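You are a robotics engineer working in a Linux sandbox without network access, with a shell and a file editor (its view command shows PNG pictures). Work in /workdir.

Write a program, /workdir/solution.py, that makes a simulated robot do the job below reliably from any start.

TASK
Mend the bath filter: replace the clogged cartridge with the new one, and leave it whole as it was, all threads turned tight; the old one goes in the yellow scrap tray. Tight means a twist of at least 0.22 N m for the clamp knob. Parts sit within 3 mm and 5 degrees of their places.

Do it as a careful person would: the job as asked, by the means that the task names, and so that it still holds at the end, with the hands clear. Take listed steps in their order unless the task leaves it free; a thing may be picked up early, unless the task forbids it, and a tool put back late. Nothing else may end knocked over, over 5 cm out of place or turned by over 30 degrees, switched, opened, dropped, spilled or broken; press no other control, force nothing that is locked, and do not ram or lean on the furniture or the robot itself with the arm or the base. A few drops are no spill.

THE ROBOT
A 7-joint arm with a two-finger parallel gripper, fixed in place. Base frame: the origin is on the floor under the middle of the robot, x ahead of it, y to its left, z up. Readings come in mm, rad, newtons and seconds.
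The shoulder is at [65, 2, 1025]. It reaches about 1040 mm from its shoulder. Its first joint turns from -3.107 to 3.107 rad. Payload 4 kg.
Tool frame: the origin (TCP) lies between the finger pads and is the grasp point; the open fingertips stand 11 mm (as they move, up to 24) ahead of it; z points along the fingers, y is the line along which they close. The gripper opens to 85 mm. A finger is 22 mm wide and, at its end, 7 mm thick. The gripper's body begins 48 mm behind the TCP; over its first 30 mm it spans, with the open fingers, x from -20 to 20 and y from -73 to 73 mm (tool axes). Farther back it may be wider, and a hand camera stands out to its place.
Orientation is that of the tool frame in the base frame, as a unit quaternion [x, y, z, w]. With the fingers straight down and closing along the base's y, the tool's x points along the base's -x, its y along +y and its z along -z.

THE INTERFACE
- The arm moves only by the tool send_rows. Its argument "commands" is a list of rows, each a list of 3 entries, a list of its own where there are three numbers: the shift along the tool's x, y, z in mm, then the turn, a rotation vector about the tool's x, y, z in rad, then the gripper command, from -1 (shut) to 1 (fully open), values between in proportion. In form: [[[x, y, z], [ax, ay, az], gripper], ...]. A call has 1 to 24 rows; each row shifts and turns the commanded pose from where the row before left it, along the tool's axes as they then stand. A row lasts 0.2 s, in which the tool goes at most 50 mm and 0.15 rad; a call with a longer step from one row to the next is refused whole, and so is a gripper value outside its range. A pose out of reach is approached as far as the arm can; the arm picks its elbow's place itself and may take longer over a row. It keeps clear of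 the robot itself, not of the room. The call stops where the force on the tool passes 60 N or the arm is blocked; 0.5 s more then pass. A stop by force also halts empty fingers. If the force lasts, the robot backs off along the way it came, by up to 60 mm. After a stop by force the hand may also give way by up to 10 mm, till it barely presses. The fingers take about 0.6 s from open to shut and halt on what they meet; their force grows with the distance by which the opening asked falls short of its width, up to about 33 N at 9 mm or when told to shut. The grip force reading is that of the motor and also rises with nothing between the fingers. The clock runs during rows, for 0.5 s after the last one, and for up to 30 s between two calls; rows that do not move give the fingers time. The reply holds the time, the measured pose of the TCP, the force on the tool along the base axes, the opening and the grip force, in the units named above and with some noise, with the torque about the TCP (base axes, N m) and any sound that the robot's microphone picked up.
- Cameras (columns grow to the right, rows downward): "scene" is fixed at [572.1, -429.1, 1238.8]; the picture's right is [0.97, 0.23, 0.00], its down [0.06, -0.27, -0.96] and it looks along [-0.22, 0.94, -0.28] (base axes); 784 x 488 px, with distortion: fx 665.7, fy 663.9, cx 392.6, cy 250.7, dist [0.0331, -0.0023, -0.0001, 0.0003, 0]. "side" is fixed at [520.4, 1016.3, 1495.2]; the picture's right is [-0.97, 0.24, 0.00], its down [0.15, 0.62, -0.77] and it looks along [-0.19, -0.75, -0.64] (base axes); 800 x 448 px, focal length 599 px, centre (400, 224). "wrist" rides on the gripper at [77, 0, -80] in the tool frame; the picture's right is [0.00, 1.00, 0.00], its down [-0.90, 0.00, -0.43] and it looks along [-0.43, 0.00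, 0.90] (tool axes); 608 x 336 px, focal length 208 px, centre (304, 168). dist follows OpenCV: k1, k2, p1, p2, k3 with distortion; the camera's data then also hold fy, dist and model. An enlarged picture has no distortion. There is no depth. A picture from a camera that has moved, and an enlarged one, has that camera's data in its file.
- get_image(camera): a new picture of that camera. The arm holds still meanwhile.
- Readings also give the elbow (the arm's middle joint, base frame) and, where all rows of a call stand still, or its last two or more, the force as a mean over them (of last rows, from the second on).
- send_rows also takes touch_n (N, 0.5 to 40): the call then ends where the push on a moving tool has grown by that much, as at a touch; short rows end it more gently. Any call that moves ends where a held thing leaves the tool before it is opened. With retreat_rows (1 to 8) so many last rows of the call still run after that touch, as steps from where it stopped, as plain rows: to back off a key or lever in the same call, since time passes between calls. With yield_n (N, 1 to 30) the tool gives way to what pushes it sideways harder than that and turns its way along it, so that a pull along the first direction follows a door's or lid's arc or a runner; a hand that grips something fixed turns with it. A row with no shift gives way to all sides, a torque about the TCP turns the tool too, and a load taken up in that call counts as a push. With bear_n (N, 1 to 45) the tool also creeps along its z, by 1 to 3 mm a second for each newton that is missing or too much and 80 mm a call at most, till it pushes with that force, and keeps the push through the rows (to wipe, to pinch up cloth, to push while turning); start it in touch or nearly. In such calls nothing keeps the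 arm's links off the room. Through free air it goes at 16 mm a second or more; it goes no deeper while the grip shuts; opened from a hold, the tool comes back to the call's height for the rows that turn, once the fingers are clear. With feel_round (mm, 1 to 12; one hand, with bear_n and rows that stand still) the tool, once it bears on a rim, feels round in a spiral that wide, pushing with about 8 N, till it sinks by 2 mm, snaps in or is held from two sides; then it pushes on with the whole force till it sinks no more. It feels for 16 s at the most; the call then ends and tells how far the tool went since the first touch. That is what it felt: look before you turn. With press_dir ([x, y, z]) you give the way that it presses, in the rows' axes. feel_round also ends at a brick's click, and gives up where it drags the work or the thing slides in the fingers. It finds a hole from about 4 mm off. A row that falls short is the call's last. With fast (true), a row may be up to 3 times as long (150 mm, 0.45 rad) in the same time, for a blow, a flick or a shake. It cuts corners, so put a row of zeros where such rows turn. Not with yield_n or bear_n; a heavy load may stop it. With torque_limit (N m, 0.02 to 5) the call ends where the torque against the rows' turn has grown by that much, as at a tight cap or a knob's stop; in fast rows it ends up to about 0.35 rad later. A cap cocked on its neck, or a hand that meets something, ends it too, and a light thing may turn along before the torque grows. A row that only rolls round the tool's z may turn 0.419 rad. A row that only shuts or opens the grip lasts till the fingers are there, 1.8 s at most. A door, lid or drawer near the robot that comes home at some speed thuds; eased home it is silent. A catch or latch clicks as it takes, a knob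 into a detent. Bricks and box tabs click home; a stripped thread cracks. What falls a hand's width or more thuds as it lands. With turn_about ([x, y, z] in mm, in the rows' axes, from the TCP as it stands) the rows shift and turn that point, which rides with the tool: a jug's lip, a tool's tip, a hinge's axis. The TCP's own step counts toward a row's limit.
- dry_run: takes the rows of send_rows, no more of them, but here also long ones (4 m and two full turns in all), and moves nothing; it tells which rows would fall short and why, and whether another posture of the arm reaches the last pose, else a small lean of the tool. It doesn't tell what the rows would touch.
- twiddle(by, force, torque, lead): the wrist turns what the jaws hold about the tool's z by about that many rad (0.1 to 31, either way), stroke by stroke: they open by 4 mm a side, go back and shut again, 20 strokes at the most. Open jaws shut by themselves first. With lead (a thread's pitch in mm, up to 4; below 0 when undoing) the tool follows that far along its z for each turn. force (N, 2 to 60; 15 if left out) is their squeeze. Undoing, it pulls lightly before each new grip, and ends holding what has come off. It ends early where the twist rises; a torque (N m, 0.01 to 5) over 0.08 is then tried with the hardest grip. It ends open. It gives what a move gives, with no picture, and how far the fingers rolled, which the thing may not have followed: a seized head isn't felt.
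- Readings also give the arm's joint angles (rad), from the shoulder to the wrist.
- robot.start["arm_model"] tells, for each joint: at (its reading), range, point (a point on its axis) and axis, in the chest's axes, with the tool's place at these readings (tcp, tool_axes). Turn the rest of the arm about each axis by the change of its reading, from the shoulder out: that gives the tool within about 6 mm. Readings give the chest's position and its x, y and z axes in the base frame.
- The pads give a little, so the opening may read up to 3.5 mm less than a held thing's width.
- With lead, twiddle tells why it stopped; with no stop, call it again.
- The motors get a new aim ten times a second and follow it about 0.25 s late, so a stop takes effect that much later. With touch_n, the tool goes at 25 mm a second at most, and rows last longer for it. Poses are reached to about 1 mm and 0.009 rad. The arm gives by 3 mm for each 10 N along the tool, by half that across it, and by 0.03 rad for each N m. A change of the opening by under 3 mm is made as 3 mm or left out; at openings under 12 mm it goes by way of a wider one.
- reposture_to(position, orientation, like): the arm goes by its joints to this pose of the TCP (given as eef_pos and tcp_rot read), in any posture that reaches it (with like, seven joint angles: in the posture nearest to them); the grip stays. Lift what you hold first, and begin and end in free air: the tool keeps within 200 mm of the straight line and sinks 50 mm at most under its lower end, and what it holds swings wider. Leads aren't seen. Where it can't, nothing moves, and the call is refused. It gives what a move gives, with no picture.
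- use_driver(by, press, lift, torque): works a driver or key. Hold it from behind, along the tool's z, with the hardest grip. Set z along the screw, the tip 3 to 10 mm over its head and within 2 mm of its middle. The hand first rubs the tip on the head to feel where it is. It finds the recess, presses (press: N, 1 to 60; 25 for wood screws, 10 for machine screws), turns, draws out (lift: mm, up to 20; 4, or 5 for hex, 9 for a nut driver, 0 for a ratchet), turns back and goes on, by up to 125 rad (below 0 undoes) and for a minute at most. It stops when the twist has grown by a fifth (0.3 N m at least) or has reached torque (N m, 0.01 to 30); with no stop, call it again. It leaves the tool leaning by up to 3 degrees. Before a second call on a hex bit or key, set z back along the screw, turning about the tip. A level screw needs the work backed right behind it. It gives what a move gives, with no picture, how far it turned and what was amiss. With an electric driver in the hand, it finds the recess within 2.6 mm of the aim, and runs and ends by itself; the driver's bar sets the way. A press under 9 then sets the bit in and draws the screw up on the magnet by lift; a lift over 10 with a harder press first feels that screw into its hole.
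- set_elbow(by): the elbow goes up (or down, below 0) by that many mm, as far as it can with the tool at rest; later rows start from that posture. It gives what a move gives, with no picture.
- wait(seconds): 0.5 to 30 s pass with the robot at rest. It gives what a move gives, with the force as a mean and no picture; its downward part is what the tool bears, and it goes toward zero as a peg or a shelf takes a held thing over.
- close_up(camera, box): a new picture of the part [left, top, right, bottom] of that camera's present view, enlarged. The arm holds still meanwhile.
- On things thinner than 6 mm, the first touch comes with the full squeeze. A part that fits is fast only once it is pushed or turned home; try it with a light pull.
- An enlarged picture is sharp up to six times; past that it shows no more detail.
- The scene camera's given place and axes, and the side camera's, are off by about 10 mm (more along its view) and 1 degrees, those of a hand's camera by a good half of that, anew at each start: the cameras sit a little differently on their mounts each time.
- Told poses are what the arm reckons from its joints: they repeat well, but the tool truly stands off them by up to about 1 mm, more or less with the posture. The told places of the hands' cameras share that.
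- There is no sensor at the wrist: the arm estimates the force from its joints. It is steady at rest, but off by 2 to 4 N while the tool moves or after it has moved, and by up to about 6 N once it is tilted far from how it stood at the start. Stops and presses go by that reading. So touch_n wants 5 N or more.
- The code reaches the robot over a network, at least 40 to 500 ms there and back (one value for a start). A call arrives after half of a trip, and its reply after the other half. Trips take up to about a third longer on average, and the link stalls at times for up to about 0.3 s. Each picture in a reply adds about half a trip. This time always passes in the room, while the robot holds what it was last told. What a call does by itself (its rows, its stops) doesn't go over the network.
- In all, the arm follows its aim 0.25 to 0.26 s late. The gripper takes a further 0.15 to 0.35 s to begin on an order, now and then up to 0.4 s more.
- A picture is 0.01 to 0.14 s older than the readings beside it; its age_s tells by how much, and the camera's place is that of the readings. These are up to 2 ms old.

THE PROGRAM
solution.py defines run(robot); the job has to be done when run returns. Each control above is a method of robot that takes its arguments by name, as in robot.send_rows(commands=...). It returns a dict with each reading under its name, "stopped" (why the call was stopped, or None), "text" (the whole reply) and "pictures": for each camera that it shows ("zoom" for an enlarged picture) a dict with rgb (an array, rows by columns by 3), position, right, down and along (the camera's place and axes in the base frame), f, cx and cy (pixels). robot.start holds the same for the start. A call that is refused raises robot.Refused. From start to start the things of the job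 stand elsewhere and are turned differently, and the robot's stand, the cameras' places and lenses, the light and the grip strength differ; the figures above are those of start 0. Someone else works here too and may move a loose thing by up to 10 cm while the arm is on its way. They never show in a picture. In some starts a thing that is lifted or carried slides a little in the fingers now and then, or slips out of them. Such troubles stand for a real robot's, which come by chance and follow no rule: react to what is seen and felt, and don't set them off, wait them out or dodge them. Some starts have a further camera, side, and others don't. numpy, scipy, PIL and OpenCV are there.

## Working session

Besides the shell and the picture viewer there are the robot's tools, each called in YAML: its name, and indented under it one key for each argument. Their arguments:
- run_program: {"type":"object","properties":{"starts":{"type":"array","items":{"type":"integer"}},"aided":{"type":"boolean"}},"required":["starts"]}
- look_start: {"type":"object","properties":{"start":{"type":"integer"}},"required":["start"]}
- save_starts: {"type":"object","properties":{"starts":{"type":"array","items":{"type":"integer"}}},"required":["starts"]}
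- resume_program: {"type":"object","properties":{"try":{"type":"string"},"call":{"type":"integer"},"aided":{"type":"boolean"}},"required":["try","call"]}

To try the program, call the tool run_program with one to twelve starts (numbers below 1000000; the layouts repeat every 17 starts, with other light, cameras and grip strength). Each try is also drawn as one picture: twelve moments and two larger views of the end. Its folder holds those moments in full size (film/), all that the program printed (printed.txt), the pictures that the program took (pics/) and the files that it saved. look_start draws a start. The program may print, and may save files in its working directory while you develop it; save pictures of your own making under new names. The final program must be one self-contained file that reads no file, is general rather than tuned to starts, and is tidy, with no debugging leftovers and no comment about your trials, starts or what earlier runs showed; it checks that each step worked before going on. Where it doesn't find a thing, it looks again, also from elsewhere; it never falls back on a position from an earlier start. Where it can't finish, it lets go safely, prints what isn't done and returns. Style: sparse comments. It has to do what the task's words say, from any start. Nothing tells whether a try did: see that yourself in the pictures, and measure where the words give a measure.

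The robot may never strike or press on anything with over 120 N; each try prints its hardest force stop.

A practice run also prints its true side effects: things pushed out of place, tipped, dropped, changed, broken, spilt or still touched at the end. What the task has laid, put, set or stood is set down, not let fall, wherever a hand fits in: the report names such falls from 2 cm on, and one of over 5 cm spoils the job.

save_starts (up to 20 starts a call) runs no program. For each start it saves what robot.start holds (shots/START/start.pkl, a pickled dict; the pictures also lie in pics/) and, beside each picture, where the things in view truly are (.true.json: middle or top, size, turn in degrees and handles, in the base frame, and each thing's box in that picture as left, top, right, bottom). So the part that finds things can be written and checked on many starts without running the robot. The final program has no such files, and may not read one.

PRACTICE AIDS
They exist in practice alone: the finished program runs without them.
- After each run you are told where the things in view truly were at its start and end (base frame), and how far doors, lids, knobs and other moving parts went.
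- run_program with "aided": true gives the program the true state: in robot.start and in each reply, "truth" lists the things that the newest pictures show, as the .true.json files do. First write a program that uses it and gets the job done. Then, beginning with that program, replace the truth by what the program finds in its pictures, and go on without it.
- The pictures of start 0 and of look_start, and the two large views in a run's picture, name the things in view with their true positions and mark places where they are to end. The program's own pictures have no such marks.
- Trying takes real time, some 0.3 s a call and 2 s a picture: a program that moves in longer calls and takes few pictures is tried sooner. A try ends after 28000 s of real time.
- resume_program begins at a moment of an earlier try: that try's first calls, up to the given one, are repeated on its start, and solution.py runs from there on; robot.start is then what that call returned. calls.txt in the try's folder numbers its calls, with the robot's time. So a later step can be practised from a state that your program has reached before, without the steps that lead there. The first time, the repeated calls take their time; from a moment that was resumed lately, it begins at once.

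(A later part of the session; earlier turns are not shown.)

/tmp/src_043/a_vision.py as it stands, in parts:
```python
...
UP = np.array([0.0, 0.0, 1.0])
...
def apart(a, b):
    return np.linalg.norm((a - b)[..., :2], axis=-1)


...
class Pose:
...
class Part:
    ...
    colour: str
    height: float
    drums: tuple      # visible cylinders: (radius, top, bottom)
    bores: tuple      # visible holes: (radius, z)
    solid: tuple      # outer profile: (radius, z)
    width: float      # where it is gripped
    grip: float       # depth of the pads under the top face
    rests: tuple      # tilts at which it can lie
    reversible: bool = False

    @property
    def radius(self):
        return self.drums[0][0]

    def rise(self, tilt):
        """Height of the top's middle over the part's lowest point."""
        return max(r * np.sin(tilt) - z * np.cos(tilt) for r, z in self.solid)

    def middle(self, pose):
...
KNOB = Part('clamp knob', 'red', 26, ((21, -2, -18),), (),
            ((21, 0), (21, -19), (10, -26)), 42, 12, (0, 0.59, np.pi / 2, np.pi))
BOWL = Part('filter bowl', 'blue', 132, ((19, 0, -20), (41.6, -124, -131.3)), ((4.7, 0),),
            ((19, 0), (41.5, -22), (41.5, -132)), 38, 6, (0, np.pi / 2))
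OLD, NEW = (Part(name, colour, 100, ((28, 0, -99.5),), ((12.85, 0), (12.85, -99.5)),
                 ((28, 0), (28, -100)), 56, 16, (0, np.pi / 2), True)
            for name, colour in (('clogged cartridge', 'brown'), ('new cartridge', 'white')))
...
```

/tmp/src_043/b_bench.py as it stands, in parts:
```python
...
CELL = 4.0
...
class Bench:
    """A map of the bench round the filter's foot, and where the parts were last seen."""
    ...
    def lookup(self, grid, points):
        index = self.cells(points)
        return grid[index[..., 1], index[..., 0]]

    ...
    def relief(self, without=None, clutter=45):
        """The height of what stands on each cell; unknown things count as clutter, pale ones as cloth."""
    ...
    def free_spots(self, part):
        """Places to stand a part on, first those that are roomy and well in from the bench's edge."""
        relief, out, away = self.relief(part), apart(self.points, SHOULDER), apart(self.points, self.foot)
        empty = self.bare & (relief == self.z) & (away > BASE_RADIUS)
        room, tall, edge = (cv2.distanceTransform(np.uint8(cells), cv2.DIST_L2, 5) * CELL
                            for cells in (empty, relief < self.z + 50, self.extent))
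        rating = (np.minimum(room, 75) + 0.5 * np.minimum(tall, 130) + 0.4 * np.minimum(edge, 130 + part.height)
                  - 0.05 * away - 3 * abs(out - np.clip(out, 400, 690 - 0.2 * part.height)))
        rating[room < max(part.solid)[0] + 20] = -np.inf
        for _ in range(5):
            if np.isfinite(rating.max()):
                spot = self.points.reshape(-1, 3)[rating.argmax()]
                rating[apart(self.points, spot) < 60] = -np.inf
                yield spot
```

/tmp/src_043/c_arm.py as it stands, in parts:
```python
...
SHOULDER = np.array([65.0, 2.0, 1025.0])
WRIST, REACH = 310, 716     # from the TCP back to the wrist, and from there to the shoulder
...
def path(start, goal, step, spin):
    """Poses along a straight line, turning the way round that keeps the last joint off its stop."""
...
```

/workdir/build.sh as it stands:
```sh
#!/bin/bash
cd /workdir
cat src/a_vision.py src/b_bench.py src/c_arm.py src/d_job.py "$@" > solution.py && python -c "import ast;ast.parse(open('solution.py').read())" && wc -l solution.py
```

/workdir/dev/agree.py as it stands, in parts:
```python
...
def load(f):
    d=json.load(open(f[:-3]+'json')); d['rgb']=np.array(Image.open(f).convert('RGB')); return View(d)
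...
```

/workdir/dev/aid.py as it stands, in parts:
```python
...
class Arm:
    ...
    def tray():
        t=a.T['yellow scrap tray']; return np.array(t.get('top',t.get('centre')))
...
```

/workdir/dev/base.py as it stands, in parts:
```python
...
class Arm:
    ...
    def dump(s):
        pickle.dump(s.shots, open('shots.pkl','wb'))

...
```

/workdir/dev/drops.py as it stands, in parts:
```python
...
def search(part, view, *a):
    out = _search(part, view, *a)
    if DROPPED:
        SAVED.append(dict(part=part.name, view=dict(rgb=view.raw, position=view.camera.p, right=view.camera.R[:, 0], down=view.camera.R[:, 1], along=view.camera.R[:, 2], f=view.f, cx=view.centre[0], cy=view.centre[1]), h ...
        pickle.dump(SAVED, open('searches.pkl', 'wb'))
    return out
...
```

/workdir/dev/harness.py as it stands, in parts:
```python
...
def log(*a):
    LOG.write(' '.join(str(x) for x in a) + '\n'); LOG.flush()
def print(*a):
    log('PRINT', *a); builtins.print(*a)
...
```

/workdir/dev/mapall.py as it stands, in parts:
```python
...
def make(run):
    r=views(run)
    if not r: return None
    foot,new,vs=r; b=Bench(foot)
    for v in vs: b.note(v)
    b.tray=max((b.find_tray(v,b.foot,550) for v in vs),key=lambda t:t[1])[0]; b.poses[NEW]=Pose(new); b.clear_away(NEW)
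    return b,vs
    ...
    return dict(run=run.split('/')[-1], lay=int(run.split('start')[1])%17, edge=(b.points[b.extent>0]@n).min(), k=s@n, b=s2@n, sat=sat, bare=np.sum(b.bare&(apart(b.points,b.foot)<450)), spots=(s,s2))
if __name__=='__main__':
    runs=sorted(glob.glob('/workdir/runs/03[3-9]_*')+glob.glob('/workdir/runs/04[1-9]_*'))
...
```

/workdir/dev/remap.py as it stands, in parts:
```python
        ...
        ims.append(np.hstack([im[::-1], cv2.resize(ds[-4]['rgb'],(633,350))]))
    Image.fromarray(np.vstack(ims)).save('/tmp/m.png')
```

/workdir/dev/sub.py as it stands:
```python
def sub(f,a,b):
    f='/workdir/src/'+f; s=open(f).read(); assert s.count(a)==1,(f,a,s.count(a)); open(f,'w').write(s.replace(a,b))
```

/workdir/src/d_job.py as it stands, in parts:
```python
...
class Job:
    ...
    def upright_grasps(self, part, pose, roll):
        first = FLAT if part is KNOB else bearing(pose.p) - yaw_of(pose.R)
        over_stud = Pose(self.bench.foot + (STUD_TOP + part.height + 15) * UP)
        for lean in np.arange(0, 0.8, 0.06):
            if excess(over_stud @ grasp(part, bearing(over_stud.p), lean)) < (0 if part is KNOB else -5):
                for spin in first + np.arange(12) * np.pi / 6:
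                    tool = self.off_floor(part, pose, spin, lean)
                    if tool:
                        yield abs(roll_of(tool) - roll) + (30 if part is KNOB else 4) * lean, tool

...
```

```bash
cd /workdir; cat dev/remap.py | head -30; cat > dev/spots.py <<'EOF'
import sys
ARGS0=sys.argv[1:]; sys.argv=sys.argv[:1]
exec(open('/workdir/dev/mapall.py').read().split("def one")[0])
if not os.path.exists('/tmp/benches.pkl'):
    got={}
    for run in sorted(glob.glob('/workdir/runs/04[1-3]_*')+glob.glob('/workdir/runs/038_*')):
        lay=int(run.split('start')[1])%17
        if lay in got: continue
        r=make(run)
        if r: b=r[0]; got[lay]=dict(foot=b.foot,bare=b.bare,pale=b.pale,extent=b.extent,tray=(b.tray.p,b.tray.R),new=b.poses[NEW].p)
    pickle.dump(got,open('/tmp/benches.pkl','wb'))
got=pickle.load(open('/tmp/benches.pkl','rb'))
for a in ARGS0: exec(open(a).read())
def bench(lay):
    g=got[lay]; b=Bench(g['foot']); b.bare,b.pale,b.extent=g['bare'].copy(),g['pale'],g['extent']; b.tray=Pose(*g['tray']); b.poses[NEW]=Pose(g['new']); return b
if __name__=='__main__':
    tiles=[]
    for lay in sorted(got):
        b=bench(lay)
        s=next(b.free_spots(KNOB)); b.poses[KNOB]=Pose(s+26*UP); s2=next(b.free_spots(BOWL))
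        rel=b.relief(BOWL)-b.z
        im=np.zeros(rel.shape+(3,),np.uint8); im[b.extent>0]=(90,90,90); im[b.bare]=(120,170,140); im[b.pale&~b.bare&(b.extent>0)]=(220,220,220); im[rel>50]=(0,0,0); im[rel==35]=(0,200,255)
        im=cv2.resize(im,None,fx=2,fy=2,interpolation=0)
        px=lambda p: tuple(int(v) for v in (np.asarray(p)[:2]-b.points[0,0,:2])/2)
        cv2.circle(im,px(SHOULDER),332,(255,0,255),1); cv2.circle(im,px(SHOULDER),305,(255,150,255),1)
        cv2.circle(im,px(s),11,(0,0,255),-1); cv2.circle(im,px(s2),21,(255,0,0),-1); cv2.circle(im,px(b.foot),52,(0,0,0),1)
        M=cv2.getRotationMatrix2D((350,350),-45,1); im=cv2.flip(cv2.warpAffine(im,M,(700,700)),1); im=cv2.flip(im,0); im=cv2.flip(im,1)[190:510,40:560]
        edge=cv2.distanceTransform(b.extent,cv2.DIST_L2,5)*CELL
        cv2.putText(im,f'{lay} edge K{b.lookup(edge,s):.0f} B{b.lookup(edge,s2):.0f} N{b.lookup(edge,b.poses[NEW].p):.0f} F{b.lookup(edge,b.foot):.0f} away {apart(s2,b.foot):.0f}',(5,15),0,0.5,(0,255,255),1)
        tiles.append(im)
    while len(tiles)%3: tiles.append(0*tiles[0])
    cv2.imwrite('/tmp/m.png',np.vstack([np.hstack(tiles[i:i+3]) for i in range(0,len(tiles),3)]))
EOF
./build.sh; python dev/spots.py
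```

```text
import sys, glob, json, numpy as np
from PIL import Image
exec(open('/workdir/solution.py').read())
def pic(f):
    d=json.load(open(f[:-3]+'json')); d['rgb']=np.array(Image.open(f).convert('RGB')); return d
EYE=Pose([77,0,-80], Rotation.from_matrix(np.array([[0,1,0],[-0.9,0,-0.43],[-0.43,0,0.9]]).T).as_matrix())
def build(run, foot, new):
    fs=sorted(glob.glob(f'/workdir/runs/{run}/pics/*_wrist.png'))
    ds=[pic(f) for f in fs if int(f.split('/')[-1][:3])<60]
    rgb=View(ds[-10]).rgb if len(ds)>9 else View(ds[1]).rgb
    columns = abs(abs(np.linspace(-1, 1, rgb.shape[1])) - 0.56) < 0.12
    g=(KNUCKLE_TINT / rgb[-len(rgb) // 7:, columns].mean((0, 1))) ** 0.8; g/=g.min()
    b=Bench(np.array(foot,float)); trays=[]
    for d in ds[-4:-1]:
        v=View(d, np.zeros(6), g, camera_of(d)@EYE.inverse(), 85); b.note(v); trays.append(b.find_tray(v,b.foot,550))
    b.tray=max(trays,key=lambda t:t[1])[0]; b.poses[NEW]=Pose(new); b.clear_away(NEW)
    return b, ds
if __name__=='__main__':
    ims=[]
    for run in sys.argv[1:]:
        b,ds=build(run,[601,276,760],[758,126,860])
        s=list(b.free_spots(KNOB)); b.poses[KNOB]=Pose(s[0]+26*UP); s2=list(b.free_spots(BOWL))
        print(run, np.round(s)[:,:2].tolist(), np.round(s2)[:,:2].tolist())
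        im=np.dstack([np.uint8(np.clip((b.relief()-b.z)*2,0,255))]*3); im[...,2]|=b.extent*90
        cv2.circle(im,tuple(map(int,b.cells(s2[0]))),10,(0,255,0),1)
        ims.append(np.hstack([im[::-1], cv2.resize(ds[-4]['rgb'],(633,350))]))
    Image.fromarray(np.vstack(ims)).save('/tmp/m.png')
1354 solution.py
```

View /tmp/m.png

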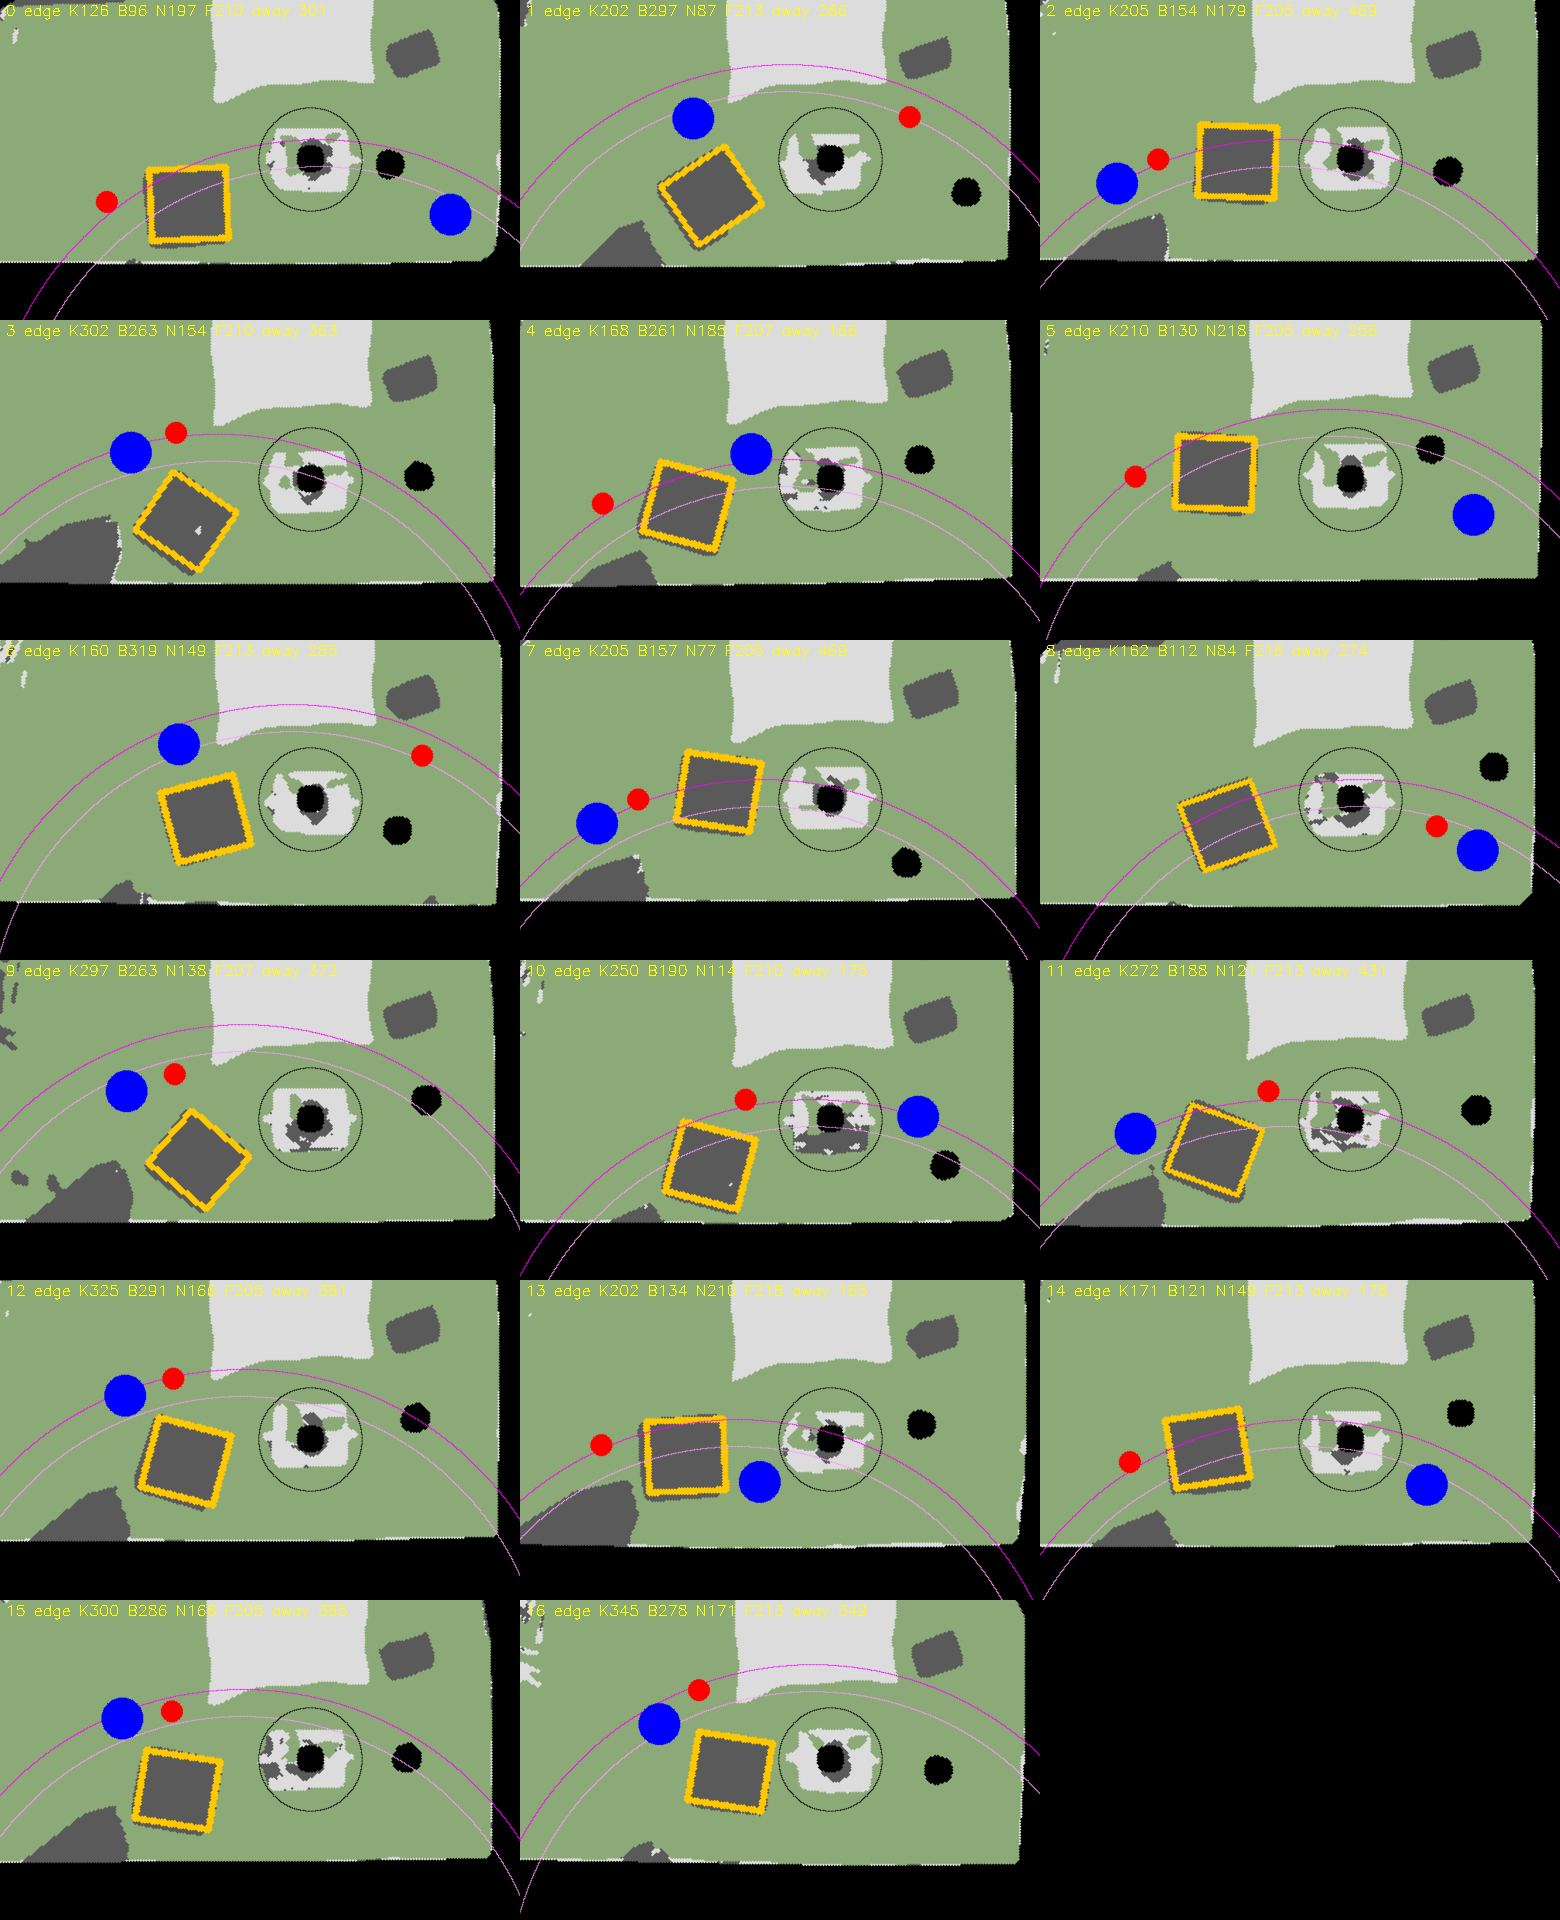

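```bash
cd /workdir; cat dev/drops.py; grep -l DROP runs/*/log.txt | wc -l; python3 - <<'EOF'
import glob,re,ast
import numpy as np
for f in sorted(glob.glob('runs/0[1-4]*/log.txt')):
    L=open(f).read().split('\n')
    for i,l in enumerate(L):
        if 'DROP' in l and not l.startswith('PRINT'):
            p=None
            for k in L[i::-1]:
                m=re.search(r' t ([\d.]+) (\[.*?\]) F',k)
                if m: p=np.array(ast.literal_eval(m[2])); break
            out='?'
            for k in L[i:]:
                mm=re.search(r'-> spot (.*?) P(\[.*?\])/([\d.]+)',k)
                if mm: q=np.array(ast.literal_eval(mm[2])); out=f'{mm[1]} {mm[2]} tilt {mm[3]} moved {np.linalg.norm((q-p)[:2]):.0f}'; break
                if 'nowhere' in k: out='LOST '+k[-50:]; break
            print(f[5:-8].ljust(14), l[:40], np.round(p).astype(int),'->',out)
EOF
```

```text
# ================= dev: deliberate drops
import random
JOB = []
_init = Job.__init__
def init(self, robot): _init(self, robot); JOB.append(self)
Job.__init__ = init
SAVED = []
_search = search
def search(part, view, *a):
    out = _search(part, view, *a)
    if DROPPED:
        SAVED.append(dict(part=part.name, view=dict(rgb=view.raw, position=view.camera.p, right=view.camera.R[:, 0], down=view.camera.R[:, 1], along=view.camera.R[:, 2], f=view.f, cx=view.centre[0], cy=view.centre[1]), hand=(view.hand.p, view.hand.R), opening=view.opening, args=a[:4], truth=TRUTH.get(part.name), out=out[0] and (out[0].p, out[0].R)))
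        pickle.dump(SAVED, open('searches.pkl', 'wb'))
    return out
_vinit = View.__init__
def vinit(self, picture, *a): _vinit(self, picture, *a); self.raw = np.uint8(np.minimum(picture['rgb'] * (a[1] if len(a) > 1 else 1), 255))
View.__init__ = vinit
DROPPED = []
_carry, _send = Job.carry, Arm.send
STATE = dict(left=None, n=0)
def carry(self, *a, **k):
    if 'rng' not in STATE:
        STATE['rng'] = random.Random(int(self.arm.cameras['scene']['rgb'].sum()) + SEED)
        STATE['plan'] = set(STATE['rng'].sample(range(1, 5), DROPS)) | ALWAYS
    step = STEP[0]
    if step in STATE['plan'] and self.bench.poses[self.held].tilt < 0.15:
        STATE['plan'].discard(step); STATE['left'] = STATE['rng'].randint(1, 12)
    try: return _carry(self, *a, **k)
    finally: STATE['left'] = None
def send(self, rows, **limits):
    if STATE['left'] is None or limits: return _send(self, rows, **limits)
    if len(rows) <= STATE['left']:
        STATE['left'] -= len(rows); return _send(self, rows)
    k, STATE['left'] = STATE['left'], None
    part = JOB[0].held
    g = min(part.width + 12, 85) / 42.5 - 1
    _send(self, rows[:k] + [[r[0], r[1], g] for r in rows[k:k + 3]])
    _send(self, [[STILL, STILL, -1]])
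    DROPPED.append(part.name); print('DROP', part.name, r1(self.pose.p, 0))
    raise Mishap('test drop')
Job.carry, Arm.send = carry, send
STEP = [-3]
_persist = Job.persist
def persist(self, *a): STEP[0] += 1; return _persist(self, *a)
Job.persist = persist
60
```

```bash
cd /workdir; cat > dev/dropstat.py <<'EOF'
import glob,re,ast,sys
import numpy as np
rows=[]
for f in sorted(glob.glob(sys.argv[1] if len(sys.argv)>1 else 'runs/0*/log.txt')):
    L=open(f).read().split('\n')
    for i,l in enumerate(L):
        m=re.match(r'PRINT DROP (.*) (\[.*\])',l)
        if m:
            p=np.array(ast.literal_eval(m[2])); out='?'
            for k in L[i:]:
                mm=re.search(r'-> spot (.*?) P(\[.*?\])/([\d.]+)',k)
                if mm: q=np.array(ast.literal_eval(mm[2])); d=q-p; out=f'{mm[2]} tilt {mm[3]} moved {np.linalg.norm(d[:2]):.0f} inward {(d[0]+d[1])/2**.5:.0f}'; break
                if 'nowhere' in k: out='LOST'; break
            h={'filter bowl':760+132+6,'clamp knob':760+26+2}.get(m[1],760+100-5)
            rows.append((m[1],p[2]-h,f[5:-8].ljust(14),np.round(p).astype(int).tolist(),out))
for r in sorted(rows): print(r[0][:9],'h %4.0f'%r[1],*r[2:])
EOF
python3 dev/dropstat.py
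```

```text
clamp kno h  162 037_start8     [582, 299, 950] [556.3, 341.8, 786.0] tilt 0.0 moved 50 inward 12
clamp kno h  162 039_start7     [333, 614, 950] [336.4, 615.3, 786.7] tilt 0.0 moved 4 inward 3
clamp kno h  163 032_start8     [534, 270, 951] [532.5, 269.8, 788.1] tilt 0.0 moved 2 inward -1
clamp kno h  190 026_start1     [546, 239, 978] [783.9, 185.4, 776.1] tilt 1.5 moved 244 inward 130
clamp kno h  190 026_start5     [469, 244, 978] [505.4, 231.1, 779.3] tilt 89.1 moved 39 inward 17
clamp kno h  190 029_start12    [541, 104, 978] [539.0, 125.4, 783.4] tilt 0.0 moved 21 inward 14
clamp kno h  190 032_start16    [196, 599, 978] [185.6, 754.0, 781.1] tilt 0.0 moved 155 inward 102
clamp kno h  191 039_start1     [531, 243, 979] [874.9, 266.4, 780.3] tilt 88.1 moved 345 inward 260
clamp kno h  192 026_start4     [567, 329, 980] [989.7, 333.5, 793.6] tilt 46.8 moved 423 inward 302
clamp kno h  192 026_start9     [454, 424, 980] [475.7, 399.7, 781.8] tilt 94.5 moved 33 inward -2
clamp kno h  192 029_start1     [534, 244, 980] [619.5, 178.8, 783.6] tilt 34.9 moved 108 inward 14
clamp kno h  192 029_start13    [461, 310, 980] [482.8, 309.2, 786.4] tilt 0.0 moved 22 inward 15
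clamp kno h  192 029_start2     [591, 298, 980] LOST
clamp kno h  192 029_start3     [600, 215, 980] LOST
clamp kno h  192 029_start5     [468, 274, 980] [381.4, 186.7, 757.0] tilt 179.0 moved 123 inward -123
clamp kno h  192 032_start4     [571, 288, 980] [728.0, 214.0, 783.7] tilt 34.6 moved 174 inward 59
clamp kno h  192 032_start9     [517, 52, 980] LOST
clamp kno h  192 037_start14    [354, 554, 980] [423.0, 573.8, 760.0] tilt 168.4 moved 72 inward 63
clamp kno h  192 037_start16    [394, 406, 980] [577.0, 478.1, 755.0] tilt 177.9 moved 197 inward 180
clamp kno h  192 039_start15    [467, 406, 980] [497.1, 343.4, 821.1] tilt 0.0 moved 69 inward -23
clamp kno h  192 039_start3     [532, 416, 980] [494.6, 356.2, 758.5] tilt 176.7 moved 71 inward -69
clamp kno h  192 039_start402   [495, 447, 980] [556.3, 496.3, 758.6] tilt 175.1 moved 79 inward 78
clamp kno h  192 039_start403   [422, 551, 980] [377.2, 513.2, 759.5] tilt 175.7 moved 59 inward -58
clamp kno h  192 039_start5     [331, 490, 980] [307.4, 379.7, 784.7] tilt 0.0 moved 113 inward -95
clamp kno h  193 026_start13    [555, 311, 981] [572.7, 296.4, 818.3] tilt 2.4 moved 23 inward 2
clamp kno h  193 026_start3     [604, 116, 981] [603.3, 134.5, 786.7] tilt 0.5 moved 19 inward 13
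clamp kno h  193 026_start5     [471, 213, 981] [437.5, 238.6, 779.4] tilt 1.4 moved 42 inward -6
clamp kno h  193 026_start6     [612, 204, 981] [470.0, 169.2, 777.1] tilt 97.6 moved 146 inward -125
clamp kno h  193 026_start7     [473, 343, 981] [495.0, 325.1, 787.3] tilt 0.7 moved 28 inward 3
clamp kno h  193 029_start15    [526, 227, 981] [517.9, 165.9, 782.7] tilt 34.7 moved 62 inward -49
clamp kno h  193 029_start4     [569, 288, 981] [665.0, 290.4, 758.4] tilt 177.4 moved 96 inward 70
clamp kno h  193 029_start7     [508, 343, 981] [527.3, 343.2, 824.0] tilt 0.0 moved 19 inward 14
clamp kno h  193 032_start15    [524, 229, 981] LOST
clamp kno h  193 032_start403   [539, 161, 981] LOST
clamp kno h  193 032_start7     [412, 343, 981] [421.6, 347.8, 785.9] tilt 0.0 moved 11 inward 10
clamp kno h  193 032_start8     [514, 360, 981] [509.6, 378.3, 824.4] tilt 0.0 moved 19 inward 10
clamp kno h  193 037_start11    [309, 624, 981] [-13.0, 701.6, 757.8] tilt 178.4 moved 331 inward -173
clamp kno h  193 037_start15    [469, 405, 981] [364.4, 523.4, 756.8] tilt 178.3 moved 158 inward 10
clamp kno h  193 037_start4     [343, 552, 981] [332.4, 569.5, 781.9] tilt 89.2 moved 20 inward 5
clamp kno h  193 037_start402   [312, 624, 981] [342.6, 597.9, 786.1] tilt 0.0 moved 40 inward 3
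clamp kno h  193 037_start403   [417, 552, 981] [429.5, 521.2, 785.2] tilt 0.0 moved 33 inward -13
clamp kno h  193 037_start7     [381, 559, 981] [420.7, 522.8, 788.3] tilt 0.0 moved 54 inward 2
clamp kno h  193 039_start2     [408, 537, 981] [446.0, 500.2, 787.7] tilt 0.0 moved 53 inward 1
clamp kno h  193 039_start7     [332, 610, 981] [349.1, 597.2, 786.7] tilt 0.0 moved 21 inward 3
clamp kno h  194 026_start2     [570, 203, 982] [433.3, 240.8, 779.6] tilt 92.6 moved 142 inward -70
clamp kno h  194 029_start0     [588, 232, 982] [916.7, 454.5, 781.7] tilt 85.2 moved 397 inward 390
clamp kno h  194 029_start12    [538, 155, 982] [617.0, 2.7, 753.0] tilt 179.3 moved 172 inward -52
clamp kno h  194 029_start6     [495, 275, 982] [849.5, 316.6, 781.4] tilt 84.9 moved 357 inward 280
clamp kno h  194 032_start14    [578, 280, 982] [577.1, 293.3, 824.5] tilt 0.0 moved 13 inward 9
clamp kno h  194 032_start401   [403, 399, 982] [414.9, 403.8, 787.6] tilt 0.0 moved 13 inward 12
clamp kno h  194 032_start402   [606, 294, 982] [623.7, 161.2, 783.4] tilt 34.3 moved 134 inward -81
clamp kno h  194 037_start401   [445, 540, 982] [459.7, 525.2, 787.3] tilt 0.0 moved 21 inward -0
clamp kno h  194 037_start8     [527, 394, 982] [687.8, 322.2, 786.4] tilt 0.0 moved 176 inward 63
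clamp kno h  194 037_start9     [370, 495, 982] [373.1, 497.2, 785.5] tilt 0.0 moved 4 inward 4
clamp kno h  194 039_start11    [386, 543, 982] [386.8, 508.2, 760.5] tilt 178.4 moved 35 inward -24
clamp kno h  194 039_start14    [353, 552, 982] [380.4, 527.7, 789.3] tilt 0.0 moved 37 inward 2
clamp kno h  194 039_start4     [360, 539, 982] [387.5, 519.6, 790.5] tilt 0.0 moved 34 inward 6
clamp kno h  194 039_start401   [457, 526, 982] [514.2, 610.0, 788.1] tilt 0.0 moved 102 inward 100
clamp kno h  195 026_start12    [539, 178, 983] [583.1, 150.4, 783.3] tilt 33.9 moved 52 inward 12
clamp kno h  195 026_start13    [497, 313, 983] [399.4, 369.9, 784.0] tilt 34.6 moved 113 inward -29
clamp kno h  195 026_start3     [601, 206, 983] [602.2, 213.4, 824.0] tilt 2.9 moved 7 inward 6
clamp kno h  195 029_start1     [631, 204, 983] [631.9, 201.5, 784.8] tilt 0.0 moved 3 inward -1
clamp kno h  195 032_start10    [424, 402, 983] [404.6, 397.1, 786.2] tilt 0.0 moved 20 inward -17
clamp kno h  195 032_start402   [611, 239, 983] [654.9, 207.5, 758.6] tilt 176.0 moved 54 inward 9
clamp kno h  195 037_start11    [523, 421, 983] [580.7, 528.2, 760.2] tilt 163.7 moved 122 inward 117
clamp kno h  195 039_start14    [506, 429, 983] LOST
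clamp kno h  195 039_start403   [494, 370, 983] [735.6, 468.2, 789.6] tilt 0.0 moved 261 inward 240
clamp kno h  196 026_start0     [615, 170, 984] [561.9, 135.5, 760.6] tilt 174.4 moved 63 inward -62
clamp kno h  196 029_start13    [523, 311, 984] LOST
clamp kno h  196 029_start5     [468, 269, 984] [415.9, 204.8, 757.8] tilt 178.0 moved 83 inward -82
clamp kno h  196 032_start11    [618, 204, 984] [618.1, 193.0, 787.4] tilt 0.0 moved 11 inward -8
clamp kno h  196 032_start14    [576, 292, 984] [517.6, 192.9, 758.8] tilt 177.9 moved 115 inward -111
clamp kno h  196 039_start402   [494, 447, 984] [413.3, 450.6, 786.2] tilt 34.9 moved 81 inward -55
clamp kno h  196 039_start5     [433, 374, 984] [318.8, 382.4, 758.3] tilt 178.1 moved 115 inward -75
clamp kno h  197 032_start11    [614, 242, 985] [571.4, 213.7, 760.3] tilt 176.8 moved 51 inward -50
clamp kno h  198 037_start401   [500, 462, 986] [532.6, 481.2, 819.0] tilt 88.2 moved 38 inward 37
clamp kno h  198 039_start401   [502, 460, 986] [492.6, 477.0, 824.6] tilt 0.0 moved 19 inward 5
clogged c h   66 026_start0     [253, 563, 921] [256.0, 541.7, 865.6] tilt 0.7 moved 22 inward -13
clogged c h  191 029_start5     [281, 538, 1046] [223.3, 540.3, 795.1] tilt 89.5 moved 58 inward -39
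clogged c h  193 026_start15    [306, 415, 1048] [308.4, 413.4, 864.2] tilt 2.8 moved 3 inward 1
clogged c h  193 039_start3     [468, 345, 1048] LOST
clogged c h  193 039_start5     [279, 538, 1048] [232.3, 607.9, 795.2] tilt 90.6 moved 84 inward 16
clogged c h  195 026_start13    [410, 493, 1050] [396.3, 506.8, 866.4] tilt 0.8 moved 19 inward 0
clogged c h  195 026_start7     [498, 456, 1050] [429.5, 535.0, 867.2] tilt 5.7 moved 105 inward 7
filter bo h  162 037_start11    [633, 171, 1060] [607.1, 166.3, 892.3] tilt 0.0 moved 26 inward -22
filter bo h  191 026_start12    [646, -13, 1089] [648.0, -20.7, 891.4] tilt 1.1 moved 8 inward -4
filter bo h  193 032_start16    [108, 533, 1091] LOST
filter bo h  194 029_start15    [496, 273, 1092] [287.4, 201.3, 806.6] tilt 90.3 moved 221 inward -198
filter bo h  194 032_start7     [272, 585, 1092] [249.7, 751.6, 804.3] tilt 89.9 moved 168 inward 102
filter bo h  194 037_start9     [408, 358, 1092] [542.2, 465.9, 802.2] tilt 89.7 moved 172 inward 171
filter bo h  195 029_start9     [495, 239, 1093] LOST
filter bo h  195 039_start2     [418, 485, 1093] [69.4, 857.2, 801.9] tilt 86.8 moved 510 inward 17
filter bo h  196 037_start15    [411, 432, 1094] [550.0, 536.3, 804.2] tilt 89.3 moved 174 inward 172
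filter bo h  196 037_start403   [384, 463, 1094] [570.3, 516.9, 803.2] tilt 89.6 moved 194 inward 170
filter bo h  196 039_start15    [407, 434, 1094] [520.0, 443.8, 797.6] tilt 90.1 moved 113 inward 87
filter bo h  196 039_start403   [385, 463, 1094] [572.7, 518.6, 805.3] tilt 89.7 moved 196 inward 172
filter bo h  196 039_start7     [240, 623, 1094] [44.2, 778.7, 801.1] tilt 89.6 moved 250 inward -28
filter bo h  198 037_start4     [565, 383, 1096] [553.9, 415.6, 950.1] tilt 16.6 moved 34 inward 15
filter bo h  198 037_start402   [470, 428, 1096] [517.7, 423.6, 803.1] tilt 89.0 moved 48 inward 31
new cartr h  160 029_start1     [605, 37, 1015] [600.3, 34.0, 859.1] tilt 0.0 moved 6 inward -5
new cartr h  163 026_start0     [600, 334, 1018] [594.5, 302.4, 792.8] tilt 89.9 moved 32 inward -26
new cartr h  195 029_start12    [530, 276, 1050] [520.3, 279.2, 917.5] tilt 0.0 moved 10 inward -5
new cartr h  196 026_start12    [589, 225, 1051] [764.3, 100.3, 788.4] tilt 89.6 moved 215 inward 36
new cartr h  196 037_start10    [558, 352, 1051] LOST
new cartr h  197 029_start7     [617, 148, 1052] LOST
new cartr h  197 037_start401   [629, 190, 1052] [754.3, 178.4, 794.1] tilt 89.2 moved 126 inward 80
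new cartr h  198 032_start11    [645, 286, 1053] [677.9, 126.0, 791.2] tilt 90.2 moved 163 inward -90
new cartr h  198 032_start401   [666, 189, 1053] [725.9, 473.7, 773.9] tilt 153.8 moved 291 inward 244
new cartr h  198 039_start401   [627, 190, 1053] [558.7, 231.4, 793.5] tilt 89.1 moved 80 inward -19
new cartr h  200 039_start11    [669, 258, 1055] [795.8, 282.4, 792.0] tilt 89.8 moved 129 inward 107
```

```bash
cd /workdir; cp -r src /tmp/src_047; python - <<'EOF'
import sys; sys.path.insert(0,'dev')
from sub import sub
sub('a_vision.py', '''    reversible: bool = False
''', '''    reversible: bool = False
    lean: float = 0   # of the hand that carries it; a leaning hand reaches farther
''')
sub('a_vision.py', '''38, 6, (0, np.pi / 2))
''', '''38, 6, (0, np.pi / 2), lean=0.24)
''')
sub('b_bench.py', '''        rating = (np.minimum(room, 75) + 0.5 * np.minimum(tall, 130) + 0.4 * np.minimum(edge, 130 + part.height)
                  - 0.05 * away - 3 * abs(out - np.clip(out, 400, 690 - 0.2 * part.height)))
        rating[room < max(part.solid)[0] + 20] = -np.inf
        for _ in range(5):
            if np.isfinite(rating.max()):
                spot = self.points.reshape(-1, 3)[rating.argmax()]
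''', '''        rating = np.minimum(room, 75) + 0.5 * np.minimum(tall, 130) + 0.4 * np.minimum(edge, 190 + part.height)
        rating[room < max(part.solid)[0] + 20] = -np.inf
        for lean in [part.lean] * 3 + [0] * 3:
            stretch = abs(out - np.clip(out, 400, 690 - 0.2 * part.height + WRIST * np.sin(lean)))
            if np.isfinite(rating.max()):
                spot = self.points.reshape(-1, 3)[np.argmax(rating - 0.08 * away - 3 * stretch)]
''')
sub('d_job.py', '''(30 if part is KNOB else 4) * lean, tool''', '''(30 if part is KNOB else 4) * abs(lean - part.lean), tool''')
EOF
./build.sh; python dev/spots.py
```

```text
1355 solution.py
```

View /tmp/m.png

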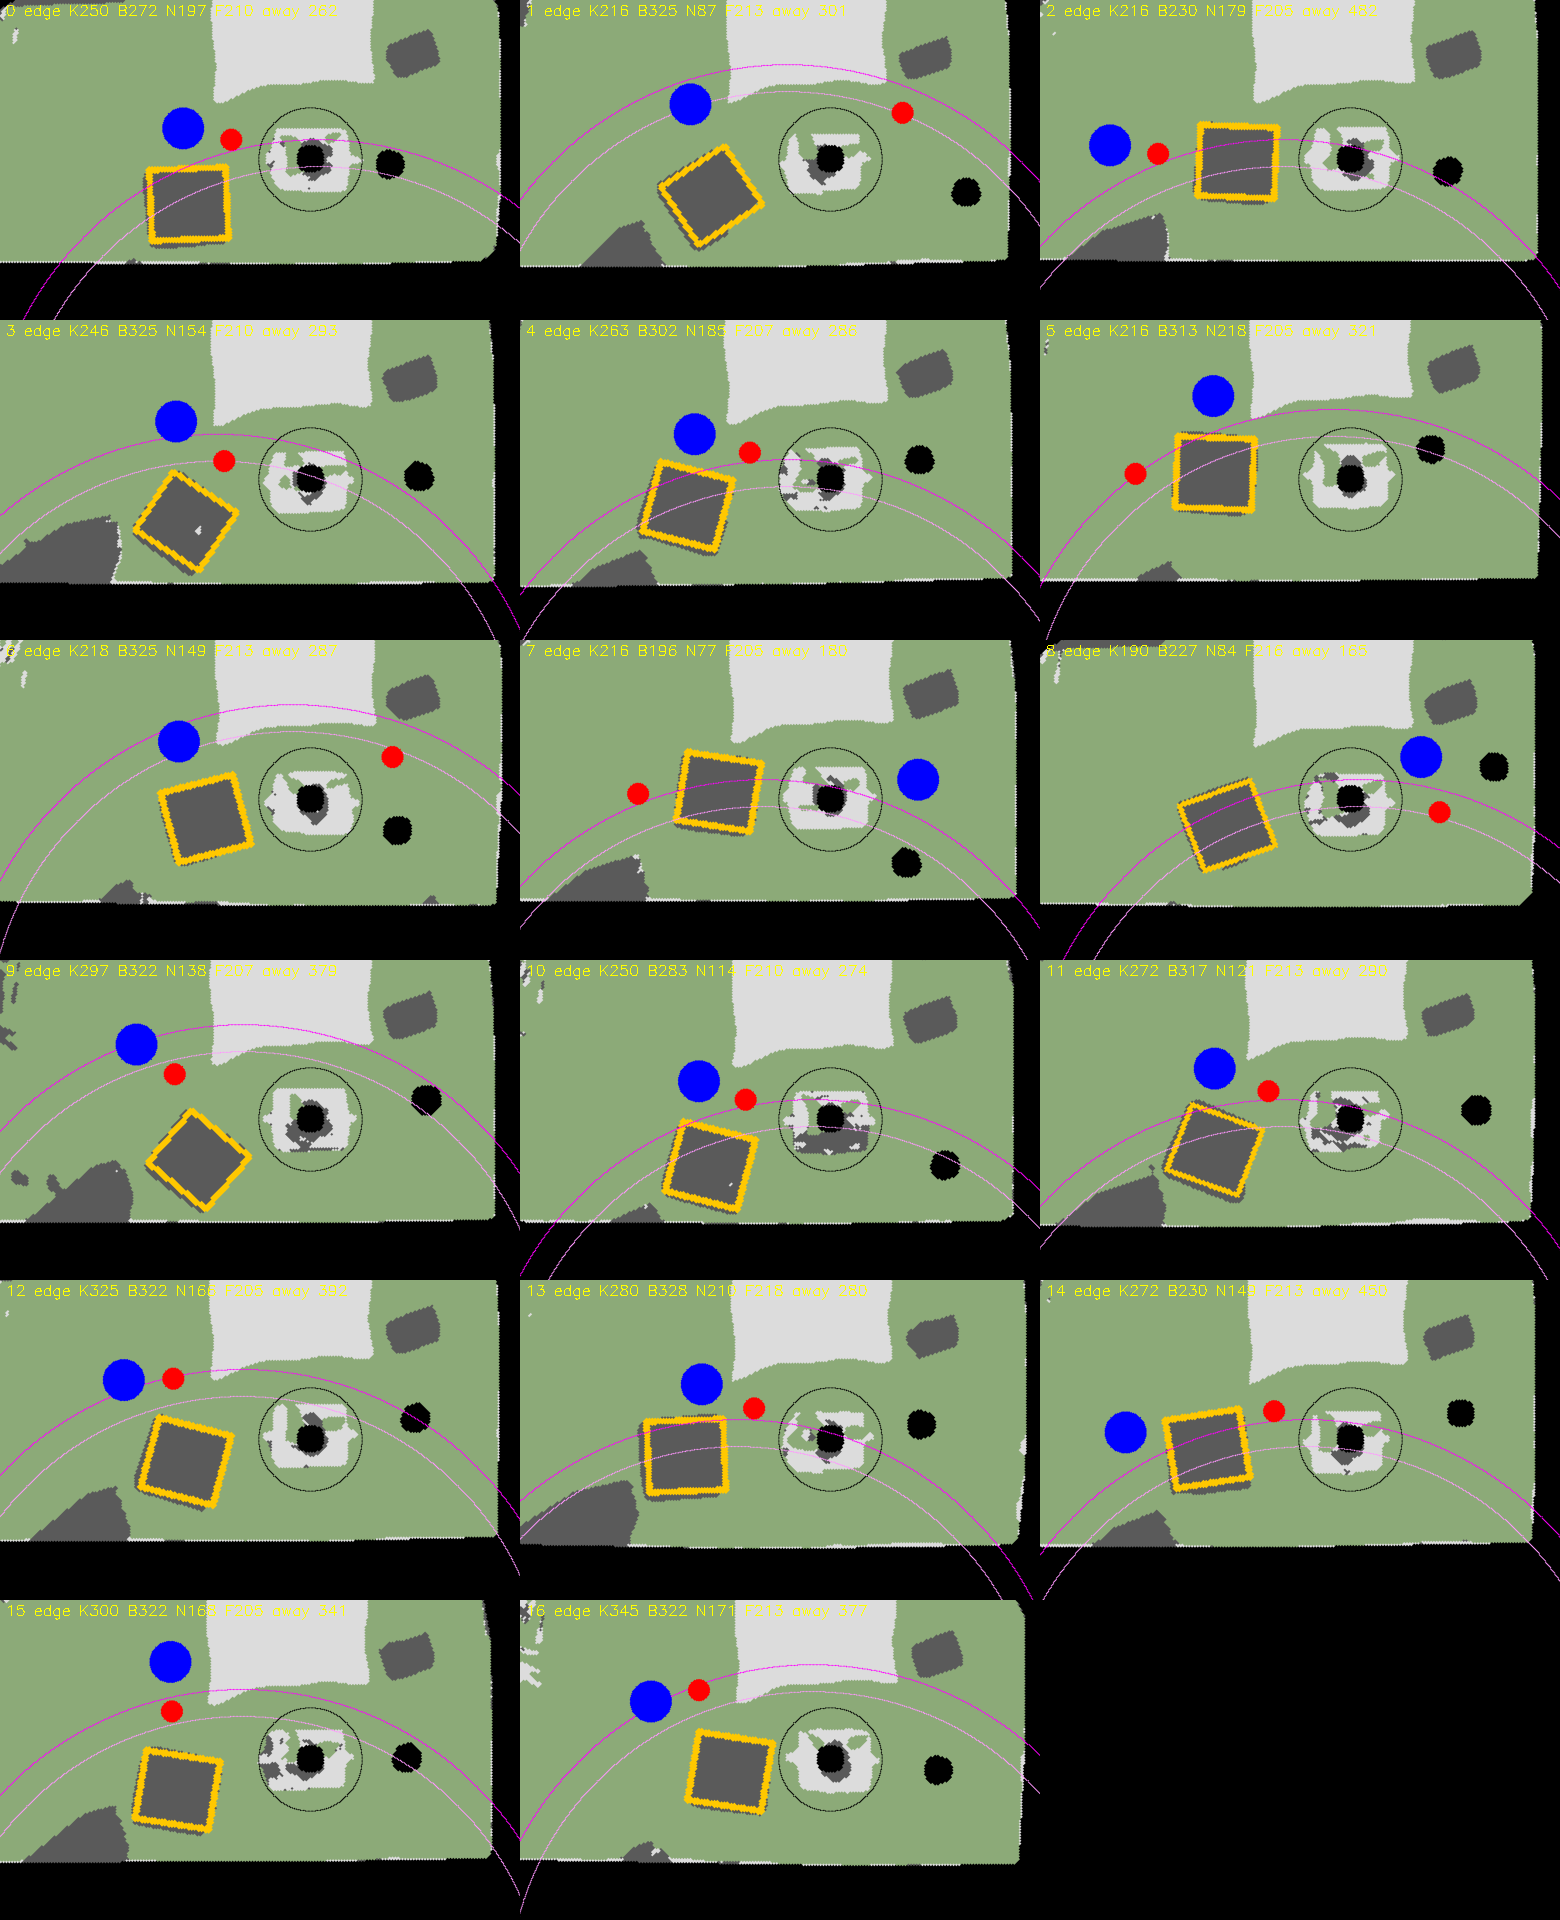

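```bash
cd /workdir; python - <<'EOF'
import sys; sys.path.insert(0,'dev')
from sub import sub
sub('b_bench.py', '''        rating = np.minimum(room, 75) + 0.5 * np.minimum(tall, 130) + 0.4 * np.minimum(edge, 190 + part.height)
''', '''        rating = (np.minimum(room, 75) + 0.5 * np.minimum(tall, 130) + 0.4 * np.minimum(edge, 115 + 1.6 * part.height)
                  - 0.05 * away)
''')
sub('b_bench.py', '''np.argmax(rating - 0.08 * away - 3 * stretch)''', '''np.argmax(rating - 3 * stretch)''')
EOF
./build.sh; awk 'length>120' solution.py; python dev/spots.py; ./build.sh dev/harness.py; python3 -c "print([(s,s%17) for s in range(1411,1428)])"
```

```text
1356 solution.py
1432 solution.py
[(1411, 0), (1412, 1), (1413, 2), (1414, 3), (1415, 4), (1416, 5), (1417, 6), (1418, 7), (1419, 8), (1420, 9), (1421, 10), (1422, 11), (1423, 12), (1424, 13), (1425, 14), (1426, 15), (1427, 16)]
```

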